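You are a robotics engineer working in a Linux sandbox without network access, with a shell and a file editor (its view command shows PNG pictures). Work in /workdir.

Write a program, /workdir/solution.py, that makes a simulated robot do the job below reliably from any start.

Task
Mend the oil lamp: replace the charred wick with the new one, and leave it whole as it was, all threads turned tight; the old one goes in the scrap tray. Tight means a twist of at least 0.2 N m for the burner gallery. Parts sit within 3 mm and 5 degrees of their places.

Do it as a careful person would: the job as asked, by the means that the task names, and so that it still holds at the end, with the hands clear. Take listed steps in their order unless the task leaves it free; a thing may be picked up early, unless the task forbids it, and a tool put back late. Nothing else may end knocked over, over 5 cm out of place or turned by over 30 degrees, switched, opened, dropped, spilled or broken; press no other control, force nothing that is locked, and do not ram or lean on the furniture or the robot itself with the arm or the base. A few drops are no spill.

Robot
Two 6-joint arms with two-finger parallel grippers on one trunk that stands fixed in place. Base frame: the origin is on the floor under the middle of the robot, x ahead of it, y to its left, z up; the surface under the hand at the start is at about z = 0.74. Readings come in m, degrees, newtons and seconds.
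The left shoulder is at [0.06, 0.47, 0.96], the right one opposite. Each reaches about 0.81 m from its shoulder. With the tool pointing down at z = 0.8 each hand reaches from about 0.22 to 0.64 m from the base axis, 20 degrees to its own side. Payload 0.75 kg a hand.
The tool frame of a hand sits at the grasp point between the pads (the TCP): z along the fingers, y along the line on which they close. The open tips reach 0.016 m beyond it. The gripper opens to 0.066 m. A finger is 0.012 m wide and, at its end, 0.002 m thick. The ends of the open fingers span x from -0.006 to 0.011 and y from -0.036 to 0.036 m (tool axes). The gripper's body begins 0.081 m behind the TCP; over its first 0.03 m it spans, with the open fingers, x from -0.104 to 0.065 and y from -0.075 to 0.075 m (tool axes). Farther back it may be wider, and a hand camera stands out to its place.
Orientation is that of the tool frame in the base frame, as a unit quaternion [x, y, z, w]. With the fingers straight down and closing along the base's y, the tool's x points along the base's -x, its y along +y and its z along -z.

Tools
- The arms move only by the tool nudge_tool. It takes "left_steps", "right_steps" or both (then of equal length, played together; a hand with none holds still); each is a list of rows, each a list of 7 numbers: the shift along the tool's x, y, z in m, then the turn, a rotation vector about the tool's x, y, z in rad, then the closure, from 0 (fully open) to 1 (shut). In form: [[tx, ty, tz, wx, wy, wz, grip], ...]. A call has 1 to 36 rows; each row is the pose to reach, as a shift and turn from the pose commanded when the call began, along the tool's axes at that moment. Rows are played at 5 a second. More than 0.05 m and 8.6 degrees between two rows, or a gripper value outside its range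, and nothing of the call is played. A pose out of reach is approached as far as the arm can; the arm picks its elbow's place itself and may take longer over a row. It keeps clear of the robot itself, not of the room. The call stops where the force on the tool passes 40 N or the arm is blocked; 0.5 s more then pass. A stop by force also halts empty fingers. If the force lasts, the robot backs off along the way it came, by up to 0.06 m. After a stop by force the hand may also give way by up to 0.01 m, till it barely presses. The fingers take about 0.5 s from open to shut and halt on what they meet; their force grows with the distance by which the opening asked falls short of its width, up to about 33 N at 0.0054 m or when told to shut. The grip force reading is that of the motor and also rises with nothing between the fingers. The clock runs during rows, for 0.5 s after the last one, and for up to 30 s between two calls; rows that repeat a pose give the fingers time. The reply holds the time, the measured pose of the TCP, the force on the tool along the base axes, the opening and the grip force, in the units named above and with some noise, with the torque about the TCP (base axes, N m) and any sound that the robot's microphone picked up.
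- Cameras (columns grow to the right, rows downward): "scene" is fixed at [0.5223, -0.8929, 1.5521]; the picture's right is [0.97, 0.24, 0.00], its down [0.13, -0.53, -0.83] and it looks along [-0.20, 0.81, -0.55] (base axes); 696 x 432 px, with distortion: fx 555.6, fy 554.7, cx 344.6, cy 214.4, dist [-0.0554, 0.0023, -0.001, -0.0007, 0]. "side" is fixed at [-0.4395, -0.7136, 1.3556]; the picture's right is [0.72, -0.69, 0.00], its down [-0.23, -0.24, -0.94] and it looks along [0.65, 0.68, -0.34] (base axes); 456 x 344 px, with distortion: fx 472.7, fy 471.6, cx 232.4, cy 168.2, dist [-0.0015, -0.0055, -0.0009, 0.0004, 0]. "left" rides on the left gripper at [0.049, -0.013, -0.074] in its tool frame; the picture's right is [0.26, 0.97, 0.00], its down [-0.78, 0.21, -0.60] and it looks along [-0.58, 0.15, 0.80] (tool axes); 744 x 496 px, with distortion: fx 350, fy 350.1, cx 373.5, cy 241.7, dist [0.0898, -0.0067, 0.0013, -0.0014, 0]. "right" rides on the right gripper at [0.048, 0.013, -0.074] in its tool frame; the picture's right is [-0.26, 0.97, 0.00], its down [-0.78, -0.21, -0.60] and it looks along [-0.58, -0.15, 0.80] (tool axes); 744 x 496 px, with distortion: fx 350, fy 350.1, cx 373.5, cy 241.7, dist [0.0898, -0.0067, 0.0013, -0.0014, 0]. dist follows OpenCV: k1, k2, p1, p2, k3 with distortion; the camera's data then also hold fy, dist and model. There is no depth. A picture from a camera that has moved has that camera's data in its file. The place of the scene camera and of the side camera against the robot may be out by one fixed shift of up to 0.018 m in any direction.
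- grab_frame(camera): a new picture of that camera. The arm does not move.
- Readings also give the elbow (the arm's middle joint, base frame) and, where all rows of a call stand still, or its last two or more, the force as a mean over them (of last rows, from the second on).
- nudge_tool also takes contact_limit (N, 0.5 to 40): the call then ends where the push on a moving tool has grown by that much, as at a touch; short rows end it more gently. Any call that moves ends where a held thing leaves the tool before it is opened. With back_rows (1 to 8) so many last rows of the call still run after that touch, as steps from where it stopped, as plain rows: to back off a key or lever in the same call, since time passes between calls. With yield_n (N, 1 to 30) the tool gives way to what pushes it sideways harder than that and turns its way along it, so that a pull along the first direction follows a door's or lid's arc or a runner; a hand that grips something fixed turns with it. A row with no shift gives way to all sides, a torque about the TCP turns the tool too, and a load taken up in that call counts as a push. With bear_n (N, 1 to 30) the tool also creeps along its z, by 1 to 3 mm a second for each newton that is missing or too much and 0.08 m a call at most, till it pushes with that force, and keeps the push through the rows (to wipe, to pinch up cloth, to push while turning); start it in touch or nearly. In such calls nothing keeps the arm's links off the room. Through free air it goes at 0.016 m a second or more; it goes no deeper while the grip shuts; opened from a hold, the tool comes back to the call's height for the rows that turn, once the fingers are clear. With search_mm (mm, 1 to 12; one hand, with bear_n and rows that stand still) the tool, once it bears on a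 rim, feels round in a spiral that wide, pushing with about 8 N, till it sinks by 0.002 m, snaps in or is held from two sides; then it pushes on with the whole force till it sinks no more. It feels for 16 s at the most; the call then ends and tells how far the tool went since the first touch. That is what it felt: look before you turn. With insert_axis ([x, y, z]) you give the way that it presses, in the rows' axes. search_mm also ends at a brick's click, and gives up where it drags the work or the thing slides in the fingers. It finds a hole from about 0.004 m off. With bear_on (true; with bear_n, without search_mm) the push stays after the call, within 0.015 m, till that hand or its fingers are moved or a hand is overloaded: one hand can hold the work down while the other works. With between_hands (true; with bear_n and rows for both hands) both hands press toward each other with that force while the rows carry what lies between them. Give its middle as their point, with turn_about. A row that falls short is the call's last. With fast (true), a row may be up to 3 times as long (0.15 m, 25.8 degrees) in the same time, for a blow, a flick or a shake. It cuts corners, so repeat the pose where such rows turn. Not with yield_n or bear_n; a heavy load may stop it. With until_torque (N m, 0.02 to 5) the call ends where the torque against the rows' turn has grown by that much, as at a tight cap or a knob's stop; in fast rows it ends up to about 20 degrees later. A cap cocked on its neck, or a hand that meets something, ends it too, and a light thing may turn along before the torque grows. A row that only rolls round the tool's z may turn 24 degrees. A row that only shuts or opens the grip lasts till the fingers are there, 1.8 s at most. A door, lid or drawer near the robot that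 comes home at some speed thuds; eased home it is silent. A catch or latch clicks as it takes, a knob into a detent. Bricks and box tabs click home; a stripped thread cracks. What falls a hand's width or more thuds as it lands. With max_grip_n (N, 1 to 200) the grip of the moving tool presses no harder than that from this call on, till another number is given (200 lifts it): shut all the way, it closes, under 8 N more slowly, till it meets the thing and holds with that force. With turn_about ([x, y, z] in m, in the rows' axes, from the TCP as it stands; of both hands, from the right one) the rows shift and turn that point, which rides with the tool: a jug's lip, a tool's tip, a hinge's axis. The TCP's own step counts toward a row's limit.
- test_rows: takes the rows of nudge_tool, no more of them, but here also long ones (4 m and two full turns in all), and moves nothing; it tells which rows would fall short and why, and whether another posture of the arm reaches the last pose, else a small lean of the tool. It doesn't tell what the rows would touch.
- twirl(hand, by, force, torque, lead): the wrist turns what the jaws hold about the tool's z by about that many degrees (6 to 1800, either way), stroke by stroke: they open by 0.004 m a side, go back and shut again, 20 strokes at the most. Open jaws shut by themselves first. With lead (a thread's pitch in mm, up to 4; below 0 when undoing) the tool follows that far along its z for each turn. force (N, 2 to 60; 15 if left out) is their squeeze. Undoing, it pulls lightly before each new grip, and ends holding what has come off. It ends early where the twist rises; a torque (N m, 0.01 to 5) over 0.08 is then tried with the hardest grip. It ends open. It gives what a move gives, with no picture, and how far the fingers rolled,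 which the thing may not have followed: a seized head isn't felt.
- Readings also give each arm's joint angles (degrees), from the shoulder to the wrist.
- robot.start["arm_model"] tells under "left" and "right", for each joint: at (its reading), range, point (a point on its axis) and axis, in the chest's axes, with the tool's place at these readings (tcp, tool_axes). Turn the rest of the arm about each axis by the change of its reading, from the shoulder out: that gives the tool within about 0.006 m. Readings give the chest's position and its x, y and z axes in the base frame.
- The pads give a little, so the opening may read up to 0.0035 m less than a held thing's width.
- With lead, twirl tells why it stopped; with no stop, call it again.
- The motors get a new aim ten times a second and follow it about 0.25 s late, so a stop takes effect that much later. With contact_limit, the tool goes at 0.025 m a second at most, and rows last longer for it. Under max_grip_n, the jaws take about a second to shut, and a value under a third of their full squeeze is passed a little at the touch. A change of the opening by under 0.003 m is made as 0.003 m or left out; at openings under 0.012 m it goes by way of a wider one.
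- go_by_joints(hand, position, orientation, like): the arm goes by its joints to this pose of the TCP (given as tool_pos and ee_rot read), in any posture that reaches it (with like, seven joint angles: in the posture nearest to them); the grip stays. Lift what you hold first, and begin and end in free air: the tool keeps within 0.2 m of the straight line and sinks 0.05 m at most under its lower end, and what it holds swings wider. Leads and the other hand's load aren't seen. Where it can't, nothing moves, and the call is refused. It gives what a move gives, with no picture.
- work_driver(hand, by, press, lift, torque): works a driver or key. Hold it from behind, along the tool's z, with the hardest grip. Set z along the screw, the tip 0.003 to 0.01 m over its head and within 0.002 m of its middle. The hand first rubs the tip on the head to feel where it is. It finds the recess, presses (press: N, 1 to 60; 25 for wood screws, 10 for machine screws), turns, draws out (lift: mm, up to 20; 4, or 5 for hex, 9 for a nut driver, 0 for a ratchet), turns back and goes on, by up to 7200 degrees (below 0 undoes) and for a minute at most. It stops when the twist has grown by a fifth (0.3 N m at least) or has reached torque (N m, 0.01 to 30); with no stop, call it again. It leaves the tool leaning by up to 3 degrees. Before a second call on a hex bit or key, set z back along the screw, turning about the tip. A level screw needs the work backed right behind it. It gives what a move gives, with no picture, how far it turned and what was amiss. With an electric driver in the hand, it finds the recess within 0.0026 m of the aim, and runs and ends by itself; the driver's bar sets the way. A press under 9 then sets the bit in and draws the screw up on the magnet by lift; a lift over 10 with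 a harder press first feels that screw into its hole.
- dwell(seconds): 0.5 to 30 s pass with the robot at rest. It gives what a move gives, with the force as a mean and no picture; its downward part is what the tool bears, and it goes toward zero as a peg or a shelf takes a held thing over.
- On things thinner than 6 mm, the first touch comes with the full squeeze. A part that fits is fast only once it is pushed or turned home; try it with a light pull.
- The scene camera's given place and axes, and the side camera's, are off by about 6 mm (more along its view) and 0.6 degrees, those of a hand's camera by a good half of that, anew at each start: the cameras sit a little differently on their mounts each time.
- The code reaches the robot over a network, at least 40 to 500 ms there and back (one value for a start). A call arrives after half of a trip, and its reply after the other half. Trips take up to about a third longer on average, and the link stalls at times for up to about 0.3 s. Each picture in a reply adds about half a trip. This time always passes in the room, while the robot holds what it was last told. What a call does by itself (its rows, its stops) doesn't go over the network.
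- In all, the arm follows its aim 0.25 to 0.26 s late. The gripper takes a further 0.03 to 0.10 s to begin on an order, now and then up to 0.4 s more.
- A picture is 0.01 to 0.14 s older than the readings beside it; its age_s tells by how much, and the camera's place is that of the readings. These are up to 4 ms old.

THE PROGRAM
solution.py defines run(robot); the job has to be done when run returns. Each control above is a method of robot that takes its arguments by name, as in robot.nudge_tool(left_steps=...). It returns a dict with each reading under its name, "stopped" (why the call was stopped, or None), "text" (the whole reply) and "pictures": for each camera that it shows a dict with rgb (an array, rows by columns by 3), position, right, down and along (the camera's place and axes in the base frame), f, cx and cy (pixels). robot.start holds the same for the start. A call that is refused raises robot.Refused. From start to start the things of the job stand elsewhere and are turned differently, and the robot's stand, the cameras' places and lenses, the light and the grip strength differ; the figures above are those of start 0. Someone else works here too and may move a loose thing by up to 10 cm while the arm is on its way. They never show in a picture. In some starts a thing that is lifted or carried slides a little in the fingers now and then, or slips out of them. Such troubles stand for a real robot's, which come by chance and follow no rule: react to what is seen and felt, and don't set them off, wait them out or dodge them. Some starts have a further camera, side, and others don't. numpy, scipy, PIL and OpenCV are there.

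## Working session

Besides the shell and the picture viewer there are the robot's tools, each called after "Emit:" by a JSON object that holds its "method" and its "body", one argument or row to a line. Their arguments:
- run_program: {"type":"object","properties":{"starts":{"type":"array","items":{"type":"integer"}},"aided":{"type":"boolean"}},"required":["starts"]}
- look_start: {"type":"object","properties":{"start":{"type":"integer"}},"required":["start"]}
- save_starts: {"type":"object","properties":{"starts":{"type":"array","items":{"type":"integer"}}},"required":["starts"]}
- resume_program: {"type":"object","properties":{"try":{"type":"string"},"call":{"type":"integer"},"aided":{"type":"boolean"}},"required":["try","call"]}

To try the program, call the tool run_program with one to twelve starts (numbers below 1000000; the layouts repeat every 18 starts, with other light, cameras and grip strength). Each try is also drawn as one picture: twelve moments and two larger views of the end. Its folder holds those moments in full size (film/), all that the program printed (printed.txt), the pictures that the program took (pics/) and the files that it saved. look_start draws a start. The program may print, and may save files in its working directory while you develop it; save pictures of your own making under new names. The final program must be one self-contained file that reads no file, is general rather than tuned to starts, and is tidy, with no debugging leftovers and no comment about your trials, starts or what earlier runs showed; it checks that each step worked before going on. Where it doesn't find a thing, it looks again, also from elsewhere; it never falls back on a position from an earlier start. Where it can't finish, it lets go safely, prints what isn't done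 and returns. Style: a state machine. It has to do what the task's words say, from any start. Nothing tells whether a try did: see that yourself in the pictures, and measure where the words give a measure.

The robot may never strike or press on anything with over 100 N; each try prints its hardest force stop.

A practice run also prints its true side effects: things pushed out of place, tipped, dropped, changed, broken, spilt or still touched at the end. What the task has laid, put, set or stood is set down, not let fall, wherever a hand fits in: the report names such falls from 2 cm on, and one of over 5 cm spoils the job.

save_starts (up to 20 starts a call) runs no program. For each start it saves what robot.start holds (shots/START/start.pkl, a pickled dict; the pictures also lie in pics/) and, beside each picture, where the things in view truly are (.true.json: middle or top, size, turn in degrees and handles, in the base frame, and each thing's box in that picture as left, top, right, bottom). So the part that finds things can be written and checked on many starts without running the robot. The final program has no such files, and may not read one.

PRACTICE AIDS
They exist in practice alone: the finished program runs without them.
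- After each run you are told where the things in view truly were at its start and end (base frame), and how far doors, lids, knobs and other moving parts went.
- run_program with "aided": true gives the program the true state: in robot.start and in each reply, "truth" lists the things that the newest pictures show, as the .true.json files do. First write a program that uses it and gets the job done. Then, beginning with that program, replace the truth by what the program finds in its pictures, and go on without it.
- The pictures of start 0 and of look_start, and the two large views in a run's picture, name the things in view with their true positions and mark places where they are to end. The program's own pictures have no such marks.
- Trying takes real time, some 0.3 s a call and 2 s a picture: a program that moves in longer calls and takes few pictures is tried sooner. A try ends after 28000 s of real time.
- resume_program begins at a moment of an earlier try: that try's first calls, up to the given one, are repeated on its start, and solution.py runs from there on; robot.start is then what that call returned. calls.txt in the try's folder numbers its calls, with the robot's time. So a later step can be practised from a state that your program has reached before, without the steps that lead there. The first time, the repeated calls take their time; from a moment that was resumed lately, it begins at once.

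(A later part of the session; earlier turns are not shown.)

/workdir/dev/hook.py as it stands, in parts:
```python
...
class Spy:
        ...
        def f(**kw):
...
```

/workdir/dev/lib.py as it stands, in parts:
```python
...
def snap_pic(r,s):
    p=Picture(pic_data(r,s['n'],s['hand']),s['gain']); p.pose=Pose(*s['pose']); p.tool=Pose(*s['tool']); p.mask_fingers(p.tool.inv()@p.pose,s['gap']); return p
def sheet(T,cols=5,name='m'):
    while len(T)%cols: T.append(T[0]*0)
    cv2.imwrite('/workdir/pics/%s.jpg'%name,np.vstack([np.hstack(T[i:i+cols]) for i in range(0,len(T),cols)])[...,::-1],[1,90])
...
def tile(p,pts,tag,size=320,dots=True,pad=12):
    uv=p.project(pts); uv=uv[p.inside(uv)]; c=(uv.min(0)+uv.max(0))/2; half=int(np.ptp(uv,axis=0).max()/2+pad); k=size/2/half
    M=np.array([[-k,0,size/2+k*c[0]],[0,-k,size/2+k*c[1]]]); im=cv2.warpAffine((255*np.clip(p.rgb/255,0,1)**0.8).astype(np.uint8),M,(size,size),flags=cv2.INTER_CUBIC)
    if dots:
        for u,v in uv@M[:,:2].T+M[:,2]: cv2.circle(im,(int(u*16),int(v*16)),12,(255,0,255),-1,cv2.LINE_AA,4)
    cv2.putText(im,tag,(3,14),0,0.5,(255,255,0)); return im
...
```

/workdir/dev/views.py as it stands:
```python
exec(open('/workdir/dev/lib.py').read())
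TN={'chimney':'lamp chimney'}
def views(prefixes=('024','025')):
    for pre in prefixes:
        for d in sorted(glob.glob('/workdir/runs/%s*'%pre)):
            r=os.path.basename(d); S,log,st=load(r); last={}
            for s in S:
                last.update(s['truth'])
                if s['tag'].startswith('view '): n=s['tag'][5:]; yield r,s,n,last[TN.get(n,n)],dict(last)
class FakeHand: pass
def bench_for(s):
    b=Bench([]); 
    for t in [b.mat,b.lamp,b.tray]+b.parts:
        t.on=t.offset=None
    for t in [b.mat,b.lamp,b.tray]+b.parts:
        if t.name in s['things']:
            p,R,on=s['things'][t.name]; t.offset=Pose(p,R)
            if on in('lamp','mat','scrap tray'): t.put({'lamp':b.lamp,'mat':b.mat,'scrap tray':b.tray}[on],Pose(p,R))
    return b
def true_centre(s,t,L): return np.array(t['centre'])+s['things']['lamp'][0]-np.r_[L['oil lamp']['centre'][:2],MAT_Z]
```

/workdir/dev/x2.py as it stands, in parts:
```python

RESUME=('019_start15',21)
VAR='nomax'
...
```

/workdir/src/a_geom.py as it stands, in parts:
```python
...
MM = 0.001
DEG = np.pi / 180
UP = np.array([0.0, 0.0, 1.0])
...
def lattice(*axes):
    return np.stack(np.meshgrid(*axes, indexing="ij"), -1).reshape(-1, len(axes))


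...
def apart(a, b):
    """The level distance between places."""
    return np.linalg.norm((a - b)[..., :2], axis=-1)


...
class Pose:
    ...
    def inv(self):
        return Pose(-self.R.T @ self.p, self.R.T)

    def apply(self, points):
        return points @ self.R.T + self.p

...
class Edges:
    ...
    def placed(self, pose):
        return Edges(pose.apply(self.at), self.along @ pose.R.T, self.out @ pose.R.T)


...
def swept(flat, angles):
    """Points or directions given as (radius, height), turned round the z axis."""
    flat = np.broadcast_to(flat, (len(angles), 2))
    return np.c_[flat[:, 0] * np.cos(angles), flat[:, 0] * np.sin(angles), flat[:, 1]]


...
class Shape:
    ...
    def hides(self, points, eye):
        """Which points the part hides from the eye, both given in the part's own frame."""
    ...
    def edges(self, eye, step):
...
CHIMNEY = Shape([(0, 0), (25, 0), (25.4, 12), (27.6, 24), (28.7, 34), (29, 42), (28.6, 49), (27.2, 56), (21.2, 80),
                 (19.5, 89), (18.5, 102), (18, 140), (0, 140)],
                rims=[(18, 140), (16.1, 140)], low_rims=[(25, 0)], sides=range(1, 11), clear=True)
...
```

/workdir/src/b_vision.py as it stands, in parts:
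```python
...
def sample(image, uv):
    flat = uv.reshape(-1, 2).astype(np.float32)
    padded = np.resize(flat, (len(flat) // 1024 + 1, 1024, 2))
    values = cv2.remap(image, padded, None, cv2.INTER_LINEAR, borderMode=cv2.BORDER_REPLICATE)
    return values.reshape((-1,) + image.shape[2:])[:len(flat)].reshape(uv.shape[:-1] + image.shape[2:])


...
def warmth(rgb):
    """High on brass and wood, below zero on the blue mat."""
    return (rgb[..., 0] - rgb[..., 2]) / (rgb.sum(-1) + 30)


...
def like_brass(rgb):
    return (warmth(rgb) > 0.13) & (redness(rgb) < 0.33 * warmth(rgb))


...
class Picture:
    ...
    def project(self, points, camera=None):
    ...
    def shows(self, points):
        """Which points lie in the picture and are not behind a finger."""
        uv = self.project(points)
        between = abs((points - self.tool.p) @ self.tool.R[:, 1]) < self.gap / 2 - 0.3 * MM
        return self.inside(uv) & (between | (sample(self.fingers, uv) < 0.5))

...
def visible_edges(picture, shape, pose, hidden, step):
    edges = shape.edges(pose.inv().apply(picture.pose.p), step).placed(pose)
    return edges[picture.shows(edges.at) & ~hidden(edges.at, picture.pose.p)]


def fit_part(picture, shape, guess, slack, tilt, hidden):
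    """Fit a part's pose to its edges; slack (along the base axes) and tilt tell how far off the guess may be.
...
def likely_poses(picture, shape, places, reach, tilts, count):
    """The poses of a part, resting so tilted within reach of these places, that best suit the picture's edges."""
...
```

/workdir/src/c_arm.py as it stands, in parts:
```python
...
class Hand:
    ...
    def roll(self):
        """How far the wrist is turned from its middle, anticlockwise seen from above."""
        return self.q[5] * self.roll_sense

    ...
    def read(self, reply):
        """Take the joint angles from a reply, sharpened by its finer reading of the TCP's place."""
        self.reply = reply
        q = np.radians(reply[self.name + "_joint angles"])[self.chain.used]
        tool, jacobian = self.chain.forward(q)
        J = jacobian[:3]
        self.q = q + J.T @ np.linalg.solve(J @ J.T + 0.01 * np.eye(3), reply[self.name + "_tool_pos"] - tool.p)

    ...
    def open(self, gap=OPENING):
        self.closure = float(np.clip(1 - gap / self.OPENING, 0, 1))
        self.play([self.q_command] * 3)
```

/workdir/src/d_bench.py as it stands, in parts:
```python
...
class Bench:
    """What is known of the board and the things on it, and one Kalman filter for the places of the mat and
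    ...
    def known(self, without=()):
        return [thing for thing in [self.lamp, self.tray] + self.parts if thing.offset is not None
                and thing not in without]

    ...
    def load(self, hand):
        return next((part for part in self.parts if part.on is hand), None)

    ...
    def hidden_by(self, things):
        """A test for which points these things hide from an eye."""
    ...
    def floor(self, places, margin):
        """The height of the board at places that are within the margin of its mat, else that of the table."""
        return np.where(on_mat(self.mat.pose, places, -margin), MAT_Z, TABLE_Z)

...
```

View /workdir/pics/m.jpg

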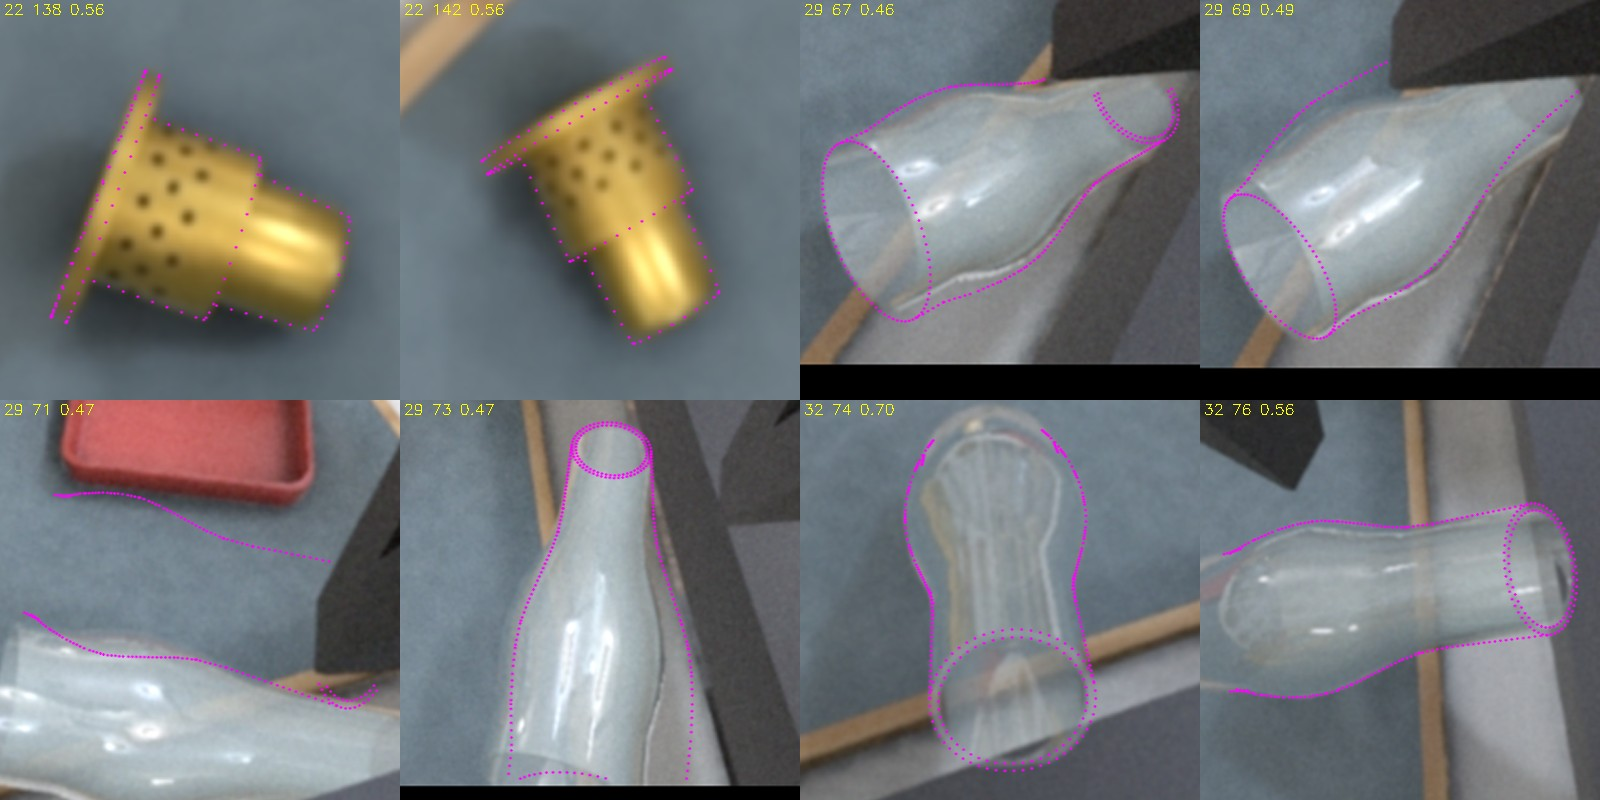

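```bash
cd /workdir && cat > /tmp/t2.py <<'E'
exec(open('/workdir/dev/views.py').read())
def cands(b,part,p):
    sh=part.shape
    places=b.mat.pose.apply(lattice(np.arange(-.175,.18,.05),np.arange(-.425,.43,.05),[0])); places[:,2]=b.floor(places,8*MM)
    places=places[p.shows(places+UP*0.02)&(apart(places,b.lamp.pose.p)>45*MM)]
    t0=time.time()
    P=likely_poses(p,sh,places,0.025,[0],5)
    P+=likely_poses(p,sh,places,0.025,[sh.lying]+([55*DEG,75*DEG,105*DEG] if sh is CHIMNEY else [np.pi]),25 if sh is CHIMNEY else 15)
    P+=likely_poses(p,sh,[b.lamp.pose.p+UP*part.seat],0.03,np.array([0,10,20])*DEG,6)
    t1=time.time()
    hid=b.hidden_by(b.known([part]))
    out=[]
    for g in P:
        up=g.upright
        pose,q=fit_part(p,sh,g,np.array((4,4,.3) if up and sh is CHIMNEY else (4,4,6) if sh is CHIMNEY else (2,2,.3 if up else 1))*MM,(0.2 if up else 4)*DEG,hid)
        alle=sh.edges(pose.inv().apply(p.pose.p),2*MM).placed(pose); vis=np.mean(p.shows(alle.at)&~hid(alle.at,p.pose.p))
        out.append((q,vis,pose))
    return out,t1-t0,time.time()-t1
def allviews():
    yield from views()
    for r,a,z in (('019_start12',31,60),('019_start15',26,56),('019_start19',360,420)):
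        S,log,st=load(r); last={}
        for s in S:
            last.update(s['truth'])
            if a<s['n']<z: yield r,s,'chimney',last['lamp chimney'],dict(last)
R=[]
for i,(r,s,n,t,L) in enumerate(allviews()):
    if i%2!=int(sys.argv[1]): continue
    p=snap_pic(r,s); b=bench_for(s); part=next(x for x in b.parts if x.name==n); c=true_centre(s,t,L); part.on=part.offset=None
    # other parts were logged as upright: keep only the truly upright ones as hiders
    out,ta,tb=cands(b,part,p)
    R.append((r,s['n'],n,t['tilt'],c,bool(p.shows(c[None])[0]),[(q,v,pose.p,pose.R) for q,v,pose in out]))
    ok=[np.linalg.norm(pose.apply(UP*part.shape.height/2)-c)<(.018 if n=='chimney' else .007) and abs(pose.tilt/DEG-t['tilt'])<12 for q,v,pose in out]
    bt=max([(round(q,2),round(v,2)) for (q,v,_),o in zip(out,ok) if o],default=None); bf=max([(round(q,2),round(v,2)) for (q,v,_),o in zip(out,ok) if not o and v>.6],default=None)
    print(r[-2:],s['n'],n[-7:],t['tilt'],'in' if R[-1][5] else 'OUT',bt and '%.2f/%.2f'%bt,bf and '%.2f/%.2f'%bf,'%.0fs'%(ta+tb),flush=True)
pickle.dump(R,open('/tmp/cands%s.pkl'%sys.argv[1],'wb'))
E
export OMP_NUM_THREADS=1; python3 /tmp/t2.py 0 > /tmp/a & python3 /tmp/t2.py 1 > /tmp/b; wait; cat /tmp/a /tmp/b | sort -k3,3 -k4,4n -k1,1 -k2,2n | awk '{printf "%s%s", $0, (NR%3?" | ":"\n")}'
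```

```text
Still running in the background as job /tmp/bash_jobs.1000/d769da40cf01 (pid 8441).
```

```bash
cd /workdir; ls /tmp/bash_jobs.1000/d769da40cf01; cat /tmp/bash_jobs.1000/d769da40cf01/rc; wc -l /tmp/a /tmp/b; pgrep -af t2.py; cat /tmp/bash_jobs.1000/d769da40cf01/stderr | tail; cat /tmp/a /tmp/b | sort -k3,3 -k4,4n -k1,1 -k2,2n | awk '{printf "%s%s", $0, (NR%3?" | ":"\n")}'
```

```text
pid
rc
stderr
stdout
waiter
0
  97 /tmp/a
  96 /tmp/b
 193 total
21 61 chimney 0 in 0.84/1.00 0.45/0.95 14s | 21 63 chimney 0 in 0.84/1.00 0.57/0.85 17s | 21 65 chimney 0 in 0.84/0.71 0.68/1.00 14s
21 67 chimney 0 in 0.94/0.99 0.57/1.00 19s | 23 63 chimney 0 in 0.89/1.00 0.38/0.73 10s | 23 65 chimney 0 in 0.92/1.00 0.41/1.00 10s
23 67 chimney 0 in 0.88/1.00 0.49/0.77 11s | 23 69 chimney 0 in 0.94/0.55 0.54/0.66 13s | 24 66 chimney 0 in None 0.44/1.00 9s
24 68 chimney 0 in 0.70/0.92 0.49/0.82 14s | 24 70 chimney 0 in 0.53/0.64 0.43/0.85 11s | 24 72 chimney 0 in None 0.51/1.00 17s
26 62 chimney 0 in 0.81/1.00 0.56/1.00 10s | 26 64 chimney 0 in 0.76/1.00 0.59/0.93 12s | 26 66 chimney 0 in 0.80/0.93 0.47/1.00 13s
26 68 chimney 0 in 0.89/1.00 0.57/1.00 14s | 28 69 chimney 0 in 0.50/0.92 0.65/1.00 10s | 28 71 chimney 0 in 0.74/0.55 0.76/0.71 10s
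28 73 chimney 0 in 0.72/1.00 0.46/1.00 13s | 28 75 chimney 0 in 0.81/0.91 0.64/1.00 17s | 30 63 chimney 0 in 0.81/0.90 0.43/0.72 8s
30 65 chimney 0 in 0.88/1.00 0.48/1.00 11s | 30 67 chimney 0 in 0.80/0.91 0.58/1.00 11s | 30 69 chimney 0 in 0.86/1.00 0.54/1.00 11s
31 61 chimney 0 in 0.92/1.00 0.58/0.83 13s | 31 63 chimney 0 in 0.94/1.00 0.66/0.66 20s | 31 65 chimney 0 in 0.88/0.53 0.43/0.62 12s
31 67 chimney 0 in 0.93/0.92 0.56/1.00 19s | 12 45 chimney 9 in 0.39/0.34 0.45/0.73 8s | 15 32 chimney 18 in 0.77/1.00 0.48/1.00 11s
15 34 chimney 18 in 0.38/1.00 0.39/1.00 12s | 15 36 chimney 18 in 0.50/1.00 0.46/1.00 14s | 15 38 chimney 18 in 0.58/0.67 0.58/1.00 12s
12 37 chimney 20 in 0.84/0.96 0.48/0.85 11s | 12 39 chimney 20 in 0.85/1.00 0.41/1.00 12s | 12 41 chimney 20 in 0.78/1.00 0.46/1.00 14s
12 43 chimney 20 in 0.70/0.69 0.58/0.67 12s | 15 42 chimney 21 in 0.58/0.36 0.61/1.00 14s | 15 44 chimney 21 OUT None 0.40/1.00 12s
15 46 chimney 21 in 0.65/0.36 0.49/1.00 13s | 15 48 chimney 21 in 0.66/0.55 0.45/0.66 12s | 15 50 chimney 21 OUT 0.66/0.17 0.42/1.00 11s
15 52 chimney 21 OUT None 0.42/0.82 12s | 15 54 chimney 21 OUT None 0.40/0.64 8s | 15 40 chimney 24 in 0.42/0.87 0.41/1.00 9s
12 47 chimney 27 in 0.54/0.36 0.53/1.00 15s | 12 47 chimney 27 in 0.62/0.36 0.55/1.00 15s | 12 49 chimney 27 OUT None 0.50/0.64 13s
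12 51 chimney 27 in 0.64/0.30 0.52/0.64 12s | 12 53 chimney 27 in 0.69/0.47 0.40/1.00 12s | 12 55 chimney 27 OUT None 0.43/1.00 11s
12 57 chimney 27 OUT None 0.45/1.00 12s | 12 59 chimney 27 OUT None 0.45/0.77 9s | 32 70 chimney 56 OUT None 0.41/1.00 12s
32 72 chimney 56 OUT None 0.63/0.62 11s | 32 74 chimney 56 in None 0.55/1.00 16s | 32 76 chimney 56 in None 0.66/0.61 8s
22 59 chimney 65 OUT None 0.44/0.67 9s | 19 366 chimney 100 in 0.75/0.61 0.47/1.00 9s | 19 368 chimney 100 OUT None 0.42/0.93 7s
19 370 chimney 100 in 0.33/0.86 0.46/1.00 11s | 19 372 chimney 100 OUT None 0.68/0.63 11s | 19 374 chimney 100 OUT None 0.73/0.60 14s
19 376 chimney 100 OUT None 0.56/0.60 13s | 19 378 chimney 100 in 0.52/0.88 0.45/0.62 11s | 19 380 chimney 100 OUT None 0.56/1.00 13s
19 382 chimney 100 OUT None 0.41/0.90 8s | 19 384 chimney 100 OUT None 0.51/1.00 14s | 19 386 chimney 100 OUT None 0.47/0.64 8s
19 388 chimney 100 in None 0.43/0.81 7s | 19 390 chimney 100 OUT None 0.39/0.71 9s | 19 392 chimney 100 OUT None 0.49/0.76 11s
19 394 chimney 100 OUT None 0.63/1.00 11s | 19 396 chimney 100 in None 0.44/1.00 11s | 19 398 chimney 100 OUT None 0.44/0.70 9s
19 400 chimney 100 OUT None 0.57/1.00 12s | 19 402 chimney 100 in None 0.60/0.89 8s | 19 404 chimney 100 OUT None 0.52/0.87 10s
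19 406 chimney 100 OUT None 0.56/1.00 12s | 19 408 chimney 100 OUT None 0.48/1.00 6s | 19 410 chimney 100 OUT None 0.57/1.00 17s
19 412 chimney 100 OUT None 0.59/0.69 10s | 19 414 chimney 100 OUT None 0.51/1.00 16s | 19 416 chimney 100 OUT None 0.65/1.00 18s
19 418 chimney 100 OUT None 0.57/1.00 19s | 29 67 chimney 104 in None 0.50/0.87 13s | 29 69 chimney 104 in None 0.50/0.78 13s
29 71 chimney 104 in None 0.57/1.00 16s | 29 73 chimney 104 in 0.54/0.80 0.46/1.00 10s | 21 177 ck tube 0 in 0.98/1.00 0.56/0.80 4s
21 179 ck tube 0 in 0.99/1.00 0.52/1.00 3s | 21 181 ck tube 0 in 1.00/1.00 0.58/1.00 3s | 21 183 ck tube 0 in 1.00/1.00 0.59/1.00 2s
22 171 ck tube 0 in 0.98/1.00 0.53/1.00 3s | 22 173 ck tube 0 in 0.98/1.00 0.61/1.00 4s | 22 175 ck tube 0 in 0.96/1.00 0.53/1.00 4s
22 177 ck tube 0 in 0.98/1.00 0.52/1.00 4s | 29 192 ck tube 0 in 0.80/0.91 0.60/0.92 2s | 29 194 ck tube 0 in 0.99/1.00 0.59/1.00 3s
29 196 ck tube 0 in 0.99/1.00 0.65/0.72 3s | 29 198 ck tube 0 OUT 0.93/0.54 0.56/1.00 3s | 30 185 ck tube 98 in None 0.50/0.92 6s
30 187 ck tube 98 in 0.71/0.91 0.48/0.70 3s | 30 189 ck tube 98 in 0.62/0.85 0.46/0.82 3s | 30 191 ck tube 98 in 0.66/0.91 0.58/0.81 5s
21 204 ed wick 0 in 0.98/0.60 0.37/1.00 3s | 21 206 ed wick 0 in 0.97/1.00 0.98/0.75 3s | 21 208 ed wick 0 in 0.98/1.00 0.79/0.75 2s
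21 210 ed wick 0 in 0.98/1.00 0.95/0.89 3s | 22 196 ed wick 0 in 0.95/1.00 0.38/1.00 2s | 22 198 ed wick 0 in 0.97/1.00 0.45/0.75 2s
22 200 ed wick 0 in 0.95/1.00 0.41/0.62 2s | 22 202 ed wick 0 in 0.98/1.00 0.48/0.96 3s | 29 218 ed wick 0 in None 0.47/0.86 3s
29 220 ed wick 0 in 0.96/0.89 0.48/0.96 3s | 29 222 ed wick 0 in 0.94/1.00 0.56/1.00 3s | 29 224 ed wick 0 in 0.96/1.00 0.51/1.00 3s
30 214 ed wick 0 OUT 0.98/0.50 0.46/0.89 2s | 30 216 ed wick 0 in 0.97/1.00 0.47/0.60 2s | 30 218 ed wick 0 in 0.92/1.00 0.56/0.79 3s
30 220 ed wick 0 in 0.97/0.81 0.58/0.81 4s | 21 34 ew wick 0 in 0.92/0.92 0.62/0.85 2s | 21 36 ew wick 0 in 1.00/1.00 0.53/1.00 4s
21 38 ew wick 0 in 0.99/0.82 0.54/1.00 3s | 21 40 ew wick 0 in 0.99/1.00 0.45/1.00 3s | 22 34 ew wick 0 in 0.97/1.00 0.43/1.00 3s
22 36 ew wick 0 in 0.97/1.00 0.43/1.00 3s | 22 38 ew wick 0 in 0.96/1.00 0.52/0.70 4s | 22 40 ew wick 0 in 0.99/0.97 0.48/1.00 3s
23 36 ew wick 0 in 0.97/1.00 0.51/0.76 3s | 23 38 ew wick 0 in 0.98/1.00 0.51/0.94 4s | 23 40 ew wick 0 in 0.98/1.00 0.51/0.95 3s
23 42 ew wick 0 in 0.98/1.00 0.51/1.00 4s | 24 39 ew wick 99 OUT None 0.57/1.00 1s | 24 41 ew wick 99 in 0.93/1.00 0.49/1.00 2s
24 43 ew wick 99 in 0.88/1.00 0.45/1.00 2s | 24 45 ew wick 99 in 0.85/1.00 0.54/0.93 4s | 26 36 ew wick 0 in 0.90/1.00 0.40/1.00 2s
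26 38 ew wick 0 in 0.98/1.00 0.46/1.00 2s | 26 40 ew wick 0 in 0.98/1.00 0.43/1.00 2s | 26 42 ew wick 0 in 0.98/1.00 0.46/1.00 3s
28 42 ew wick 99 in 0.68/0.59 0.47/0.66 2s | 28 44 ew wick 99 in 0.81/1.00 0.51/1.00 3s | 28 46 ew wick 99 in 0.92/1.00 0.61/1.00 3s
28 48 ew wick 99 in 0.93/1.00 0.54/1.00 3s | 29 38 ew wick 0 in 0.85/0.92 0.58/1.00 2s | 29 40 ew wick 0 in 0.94/1.00 0.73/1.00 3s
29 42 ew wick 0 in 0.93/1.00 0.50/1.00 3s | 29 44 ew wick 0 in 0.95/1.00 0.50/1.00 4s | 30 35 ew wick 0 in 0.88/0.98 0.62/0.94 2s
30 37 ew wick 0 in 0.99/1.00 0.47/1.00 4s | 30 39 ew wick 0 in 0.97/1.00 0.46/1.00 3s | 30 41 ew wick 0 in 0.98/1.00 0.46/1.00 3s
31 33 ew wick 0 in 0.92/1.00 0.46/0.99 3s | 31 35 ew wick 0 in 0.99/1.00 0.46/1.00 2s | 31 37 ew wick 0 in 0.99/1.00 0.45/1.00 3s
31 39 ew wick 0 in 0.98/1.00 0.48/0.83 3s | 32 37 ew wick 0 in 0.93/1.00 0.54/1.00 3s | 32 39 ew wick 0 in 0.93/1.00 0.52/1.00 4s
32 41 ew wick 0 in 0.90/1.00 0.42/1.00 3s | 32 43 ew wick 0 in 0.97/1.00 0.57/0.99 6s | 21 123 gallery 0 in 0.78/0.98 1.00/1.00 2s
21 125 gallery 0 in 0.81/1.00 0.56/0.61 2s | 21 127 gallery 0 in 0.90/1.00 0.57/1.00 2s | 21 129 gallery 0 in 0.88/1.00 0.66/1.00 4s
22 114 gallery 0 in 0.78/1.00 1.00/1.00 2s | 22 116 gallery 0 in 0.76/1.00 0.64/1.00 3s | 22 118 gallery 0 in 0.69/0.96 0.52/1.00 3s
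22 120 gallery 0 in 0.85/1.00 0.94/1.00 4s | 29 133 gallery 0 in 0.81/1.00 0.60/1.00 3s | 29 135 gallery 0 in 0.68/1.00 0.59/0.97 3s
29 137 gallery 0 in 0.71/1.00 0.93/1.00 3s | 29 139 gallery 0 in 0.82/1.00 0.56/1.00 5s | 30 127 gallery 0 in 0.71/1.00 0.57/0.91 4s
30 129 gallery 0 in 0.87/1.00 1.00/1.00 4s | 30 131 gallery 0 in 0.89/1.00 0.73/1.00 3s | 30 133 gallery 0 OUT None 0.70/1.00 4s
30 152 preader 0 in 0.87/1.00 0.41/0.73 2s | 30 154 preader 0 in 1.00/1.00 0.60/0.96 2s | 30 156 preader 0 in 1.00/1.00 0.55/1.00 2s
30 158 preader 0 in 0.96/1.00 0.53/1.00 4s | 21 147 preader 74 in 0.86/0.58 0.57/0.84 2s | 21 149 preader 74 in 0.82/1.00 0.53/0.76 3s
21 151 preader 74 in 0.56/1.00 0.57/0.90 3s | 21 153 preader 74 in 0.82/1.00 0.54/1.00 3s | 22 138 preader 74 in 0.54/1.00 0.45/1.00 2s
22 140 preader 74 in 0.66/1.00 0.45/1.00 2s | 22 142 preader 74 in 0.73/1.00 0.60/1.00 2s | 22 144 preader 74 in 0.76/1.00 0.56/0.83 3s
29 158 preader 74 in 0.48/1.00 0.60/1.00 3s | 29 160 preader 74 in 0.76/1.00 0.53/1.00 3s | 29 162 preader 74 in 0.77/1.00 0.46/0.83 3s
29 164 preader 74 in 0.80/1.00 0.62/0.70 3s | 
```

```bash
cd /workdir && cat > /tmp/t3.py <<'E'
exec(open('/workdir/dev/views.py').read())
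R=sum((pickle.load(open('/tmp/cands%d.pkl'%i,'rb')) for i in (0,1)),[]); T=[]; LS={}
SH={x.name:x.shape for x in Bench([]).parts}
for r,n,name,tilt,c,inn,C in sorted(R,key=lambda x:(x[2],x[0],x[1])):
    sh=SH[name]
    F=[(q,v,Pose(p,R_)) for q,v,p,R_ in C]
    F=[f for f in F if f[1]>.6 and not(np.linalg.norm(f[2].apply(UP*sh.height/2)-c)<(.018 if name=='chimney' else .007) and abs(f[2].tilt/DEG-tilt)<12)]
    q,v,g=max(F,key=lambda f:f[0])
    if q>(0.565 if name=='chimney' else .62):
        if r not in LS: LS[r]=load(r)[0]
        s=next(s for s in LS[r] if s['n']==n); p=snap_pic(r,s)
        T.append(tile(p,visible_edges(p,sh,g,none,2*MM).at,'%s %d %.2f t%.0f %s'%(r[-2:],n,q,g.tilt/DEG,name[-4:]),228,pad=20))
sheet(T,7); print(len(T))
E
python3 /tmp/t3.py
```

```text
42
```

View /workdir/pics/m.jpg

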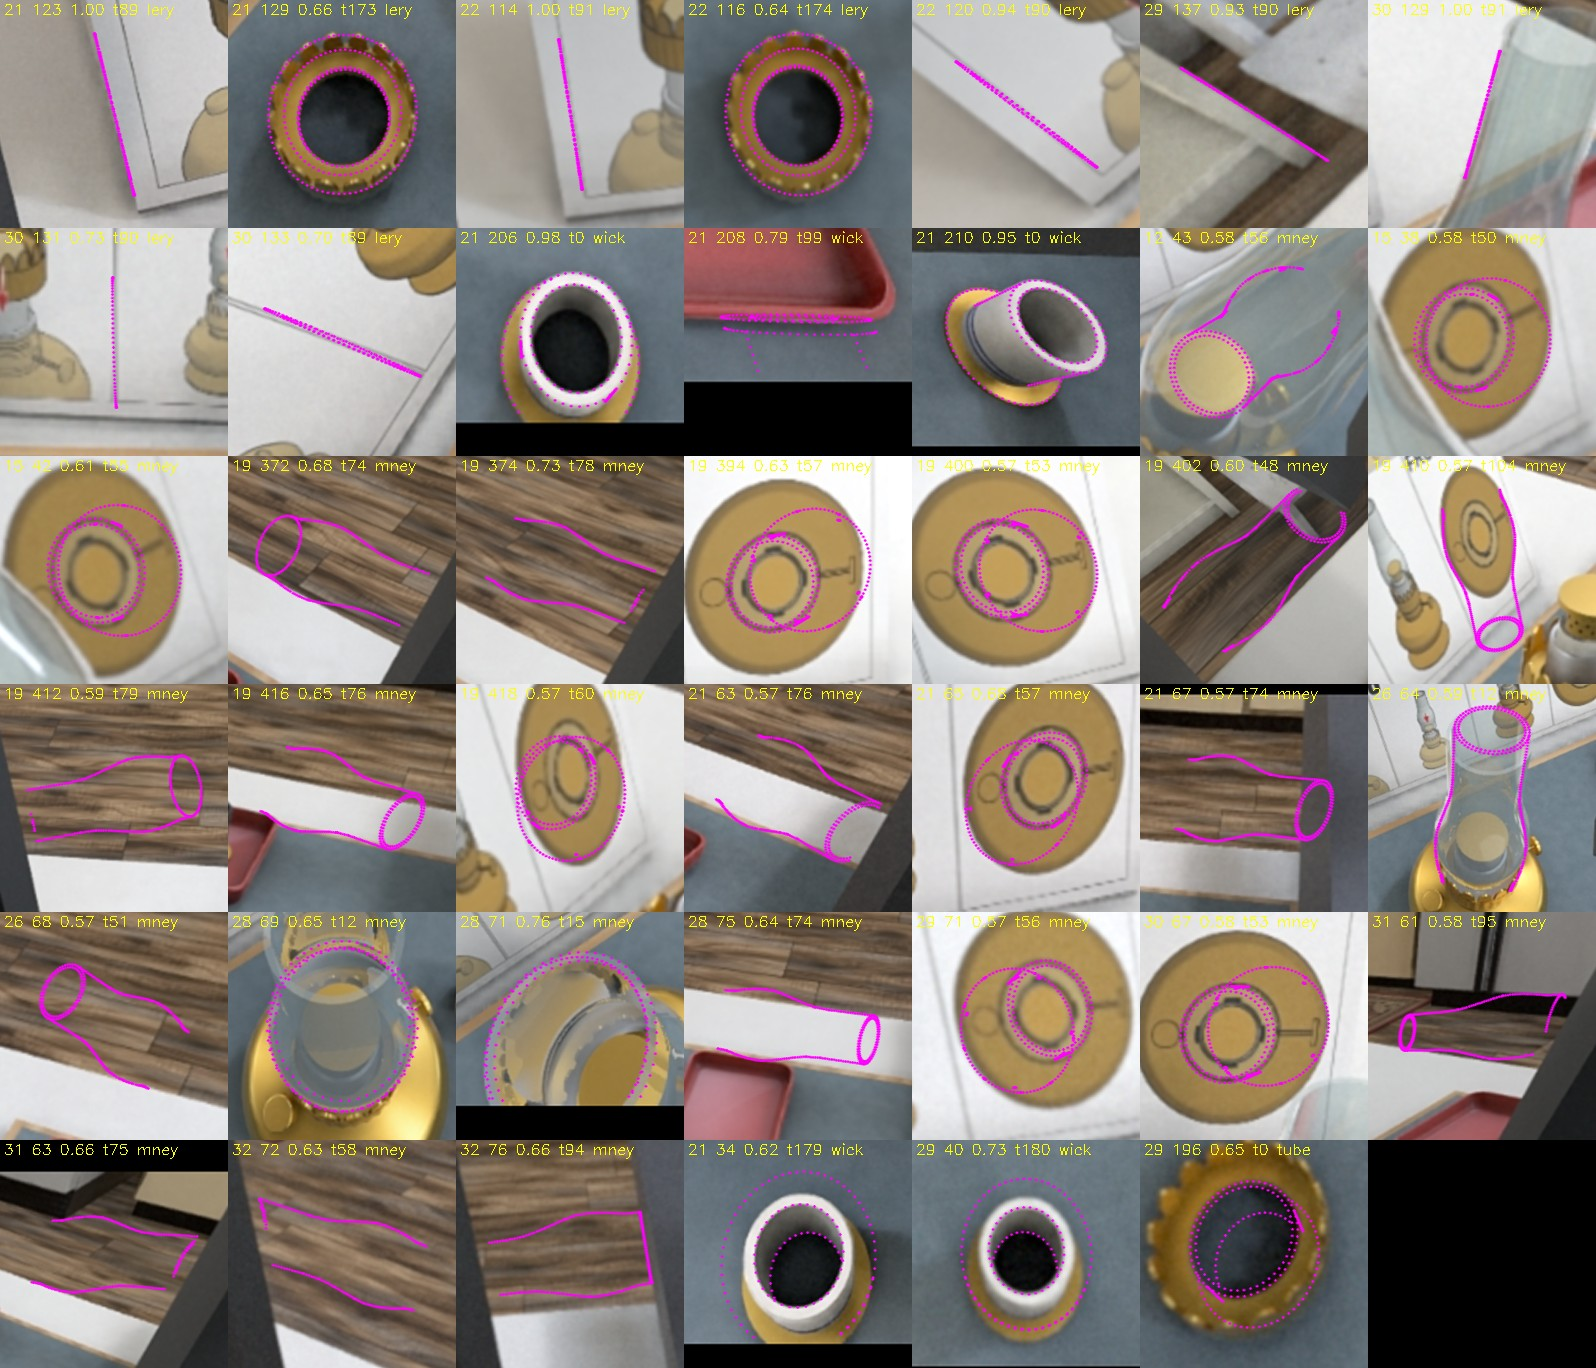

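```bash
cd /workdir && cat > /tmp/t4.py <<'E'
exec(open('/workdir/dev/views.py').read())
R=sum((pickle.load(open('/tmp/cands%d.pkl'%i,'rb')) for i in (0,1)),[]); LS={}
SH={x.name:x.shape for x in Bench([]).parts}
import collections; D=collections.defaultdict(list)
def skin(sh,eye):
    mid=(sh.profile+np.roll(sh.profile,-1,0))/2
    pts=np.vstack([swept(m,np.arange(16)*np.pi/8) for m in mid if m[0]>0])
    return pts[~sh.hides(pts,eye)]
for r,n,name,tilt,c,inn,C in R:
    sh=SH[name]
    F=[(q,v,Pose(p,R_)) for q,v,p,R_ in C]
    ok=lambda f:np.linalg.norm(f[2].apply(UP*sh.height/2)-c)<(.018 if name=='chimney' else .007) and abs(f[2].tilt/DEG-tilt)<12
    if r not in LS: LS[r]=load(r)[0]
    s=next(s for s in LS[r] if s['n']==n); p=snap_pic(r,s)
    for kind,G in (('true',[f for f in F if ok(f) and f[0]>.5]),('false',[f for f in F if not ok(f) and f[0]>.55 and f[1]>.6])):
        if G:
            g=max(G,key=lambda f:f[0])[2]; pts=g.apply(skin(sh,g.inv().apply(p.pose.p))); pts=pts[p.shows(pts)]
            if len(pts)<5: continue
            col=sample(p.rgb,p.project(pts)); lamp=apart(g.p,s['things']['lamp'][0])<.03
            D[name,kind,'lamp' if lamp else 'up' if g.upright else 'lying'].append((np.median(warmth(col)),np.median(col.mean(1)),np.percentile(col.mean(1),75),np.mean(like_brass(col))))
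for k,v in sorted(D.items()):
    v=np.array(v); print(k,len(v),'warmth',np.percentile(v[:,0],[0,20,80,100]),'light',np.percentile(v[:,1],[0,20,80,100]).round(),'brass',np.percentile(v[:,3],[0,100]))
E
python3 /tmp/t4.py
```

```text
('burner gallery', 'false', 'lying') 15 warmth [-0.06 -0.00  0.15  0.32] light [  68.00   74.00  176.00  207.00] brass [ 0.00  0.93]
('burner gallery', 'true', 'up') 15 warmth [ 0.26  0.28  0.30  0.33] light [ 42.00  66.00  76.00  85.00] brass [ 0.84  0.96]
('charred wick', 'false', 'lying') 4 warmth [-0.04  0.04  0.16  0.21] light [ 61.00  63.00  72.00  73.00] brass [ 0.00  0.36]
('charred wick', 'false', 'up') 2 warmth [ 0.03  0.03  0.03  0.03] light [ 110.00  112.00  118.00  120.00] brass [ 0.21  0.40]
('charred wick', 'true', 'up') 15 warmth [ 0.06  0.11  0.15  0.18] light [ 41.00  53.00  61.00  63.00] brass [ 0.32  0.68]
('chimney', 'false', 'lamp') 3 warmth [-0.02 -0.01  0.01  0.02] light [  99.00  104.00  112.00  114.00] brass [ 0.03  0.24]
('chimney', 'false', 'lying') 30 warmth [-0.02  0.11  0.20  0.22] light [  50.00   73.00  120.00  219.00] brass [ 0.10  0.97]
('chimney', 'true', 'lamp') 24 warmth [-0.03 -0.01  0.01  0.16] light [ 100.00  106.00  137.00  146.00] brass [ 0.00  0.62]
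('chimney', 'true', 'lying') 4 warmth [-0.03 -0.01  0.02  0.05] light [ 119.00  136.00  150.00  152.00] brass [ 0.00  0.30]
('chimney', 'true', 'up') 16 warmth [-0.06 -0.06 -0.05 -0.04] light [  84.00   91.00  110.00  116.00] brass [ 0.00  0.01]
('flame spreader', 'false', 'lamp') 1 warmth [ 0.17  0.17  0.17  0.17] light [ 43.00  43.00  43.00  43.00] brass [ 0.20  0.20]
('flame spreader', 'false', 'lying') 2 warmth [ 0.15  0.17  0.22  0.23] light [ 86.00  88.00  96.00  98.00] brass [ 0.00  0.00]
('flame spreader', 'false', 'up') 5 warmth [-0.05 -0.04  0.09  0.22] light [ 33.00  45.00  84.00  85.00] brass [ 0.04  0.57]
('flame spreader', 'true', 'lying') 11 warmth [ 0.13  0.15  0.22  0.24] light [ 50.00  56.00  68.00  97.00] brass [ 0.49  1.00]
('flame spreader', 'true', 'up') 4 warmth [ 0.26  0.29  0.31  0.31] light [ 112.00  112.00  145.00  176.00] brass [ 0.79  1.00]
('new wick', 'false', 'lying') 7 warmth [-0.07  0.00  0.03  0.26] light [  69.00   72.00   92.00  147.00] brass [ 0.00  0.63]
('new wick', 'true', 'lying') 7 warmth [ 0.02  0.03  0.13  0.18] light [  61.00   68.00   97.00  108.00] brass [ 0.28  0.70]
('new wick', 'true', 'up') 32 warmth [ 0.02  0.03  0.03  0.05] light [  80.00  100.00  120.00  145.00] brass [ 0.19  0.46]
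('wick tube', 'false', 'lying') 7 warmth [-0.06 -0.05  0.03  0.22] light [  41.00   69.00  111.00  136.00] brass [ 0.00  0.77]
('wick tube', 'false', 'up') 2 warmth [ 0.15  0.15  0.17  0.17] light [ 31.00  34.00  44.00  47.00] brass [ 0.54  0.65]
('wick tube', 'true', 'lying') 3 warmth [-0.04 -0.03 -0.02 -0.02] light [  77.00   84.00  117.00  132.00] brass [ 0.00  0.00]
('wick tube', 'true', 'up') 12 warmth [-0.04 -0.03 -0.01 -0.01] light [  87.00   99.00  124.00  159.00] brass [ 0.00  0.00]
```

```bash
cd /workdir && python3 - <<'E'
s=open('/tmp/t4.py').read()
a=s.index("            g=max(G"); b=s.index("for k,v in sorted")
s=s[:a]+"""            g=max(G,key=lambda f:f[0])[2]; e=visible_edges(p,sh,g,none,2*MM).at
            if len(e)<10: continue
            rng=np.random.default_rng(0); uv=p.project(e); uv=uv.mean(0)+(uv-uv.mean(0))*np.resize([.9,.75,.5,.85,.65],len(uv))[:,None]
            col=sample(p.rgb,uv); lamp=apart(g.p,s['things']['lamp'][0])<.03
            D[name,kind,'lamp' if lamp else 'up' if g.upright else 'lying'].append((np.median(warmth(col)),np.percentile(col.min(1),85),np.mean(like_brass(col))))
for k,v in sorted(D.items()):
    v=np.array(v); print(k,len(v),'warmth',np.percentile(v[:,0],[0,20,80,100]),'light',np.percentile(v[:,1],[0,20,80,100]).round(),'brass',np.percentile(v[:,2],[0,100]))
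"""
open('/tmp/t4.py','w').write(s)
E
python3 /tmp/t4.py
```

```text
('burner gallery', 'false', 'lying') 15 warmth [-0.06 -0.00  0.08  0.15] light [  37.00   61.00  175.00  207.00] brass [ 0.00  0.64]
('burner gallery', 'true', 'up') 15 warmth [-0.03 -0.02  0.00  0.28] light [ 32.00  36.00  44.00  51.00] brass [ 0.28  0.99]
('charred wick', 'false', 'lying') 4 warmth [-0.01  0.00  0.05  0.08] light [  61.00   61.00  109.00  164.00] brass [ 0.00  0.12]
('charred wick', 'false', 'up') 2 warmth [ 0.01  0.01  0.02  0.02] light [ 179.00  187.00  213.00  221.00] brass [ 0.07  0.12]
('charred wick', 'true', 'up') 15 warmth [ 0.01  0.02  0.04  0.05] light [ 41.00  48.00  56.00  58.00] brass [ 0.12  0.35]
('chimney', 'false', 'lamp') 3 warmth [-0.02 -0.02 -0.01 -0.01] light [ 106.00  106.00  134.00  153.00] brass [ 0.01  0.05]
('chimney', 'false', 'lying') 30 warmth [-0.02  0.08  0.17  0.25] light [  46.00   70.00  134.00  224.00] brass [ 0.05  0.97]
('chimney', 'true', 'lamp') 24 warmth [-0.03 -0.02  0.00  0.10] light [  98.00  123.00  155.00  168.00] brass [ 0.00  0.42]
('chimney', 'true', 'lying') 4 warmth [-0.03 -0.01  0.00  0.02] light [ 152.00  156.00  172.00  189.00] brass [ 0.00  0.17]
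('chimney', 'true', 'up') 16 warmth [-0.06 -0.06 -0.04 -0.02] light [  85.00   94.00  124.00  172.00] brass [ 0.00  0.00]
('flame spreader', 'false', 'lamp') 1 warmth [ 0.02  0.02  0.02  0.02] light [ 88.00  88.00  88.00  88.00] brass [ 0.06  0.06]
('flame spreader', 'false', 'lying') 2 warmth [ 0.04  0.08  0.21  0.25] light [ 84.00  86.00  90.00  92.00] brass [ 0.00  0.00]
('flame spreader', 'false', 'up') 5 warmth [-0.05 -0.05  0.09  0.19] light [ 49.00  53.00  78.00  92.00] brass [ 0.06  0.53]
('flame spreader', 'true', 'lying') 11 warmth [ 0.20  0.24  0.26  0.28] light [  59.00   64.00   90.00  107.00] brass [ 0.68  1.00]
('flame spreader', 'true', 'up') 4 warmth [ 0.27  0.29  0.31  0.31] light [  53.00   54.00   76.00  101.00] brass [ 0.97  1.00]
('new wick', 'false', 'lying') 7 warmth [-0.02 -0.00  0.01  0.19] light [  91.00  134.00  197.00  206.00] brass [ 0.00  0.52]
('new wick', 'true', 'lying') 7 warmth [ 0.01  0.01  0.12  0.18] light [ 146.00  166.00  197.00  198.00] brass [ 0.05  0.60]
('new wick', 'true', 'up') 32 warmth [ 0.00  0.01  0.02  0.03] light [ 141.00  173.00  210.00  268.00] brass [ 0.07  0.17]
('wick tube', 'false', 'lying') 7 warmth [-0.05 -0.04  0.07  0.14] light [  79.00  100.00  121.00  161.00] brass [ 0.00  0.51]
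('wick tube', 'false', 'up') 2 warmth [-0.05 -0.04 -0.00  0.01] light [ 34.00  35.00  41.00  42.00] brass [ 0.16  0.32]
('wick tube', 'true', 'lying') 3 warmth [-0.01 -0.01 -0.01 -0.01] light [ 189.00  196.00  207.00  208.00] brass [ 0.00  0.00]
('wick tube', 'true', 'up') 12 warmth [-0.06 -0.05 -0.02 -0.02] light [  89.00   99.00  135.00  231.00] brass [ 0.00  0.00]
```

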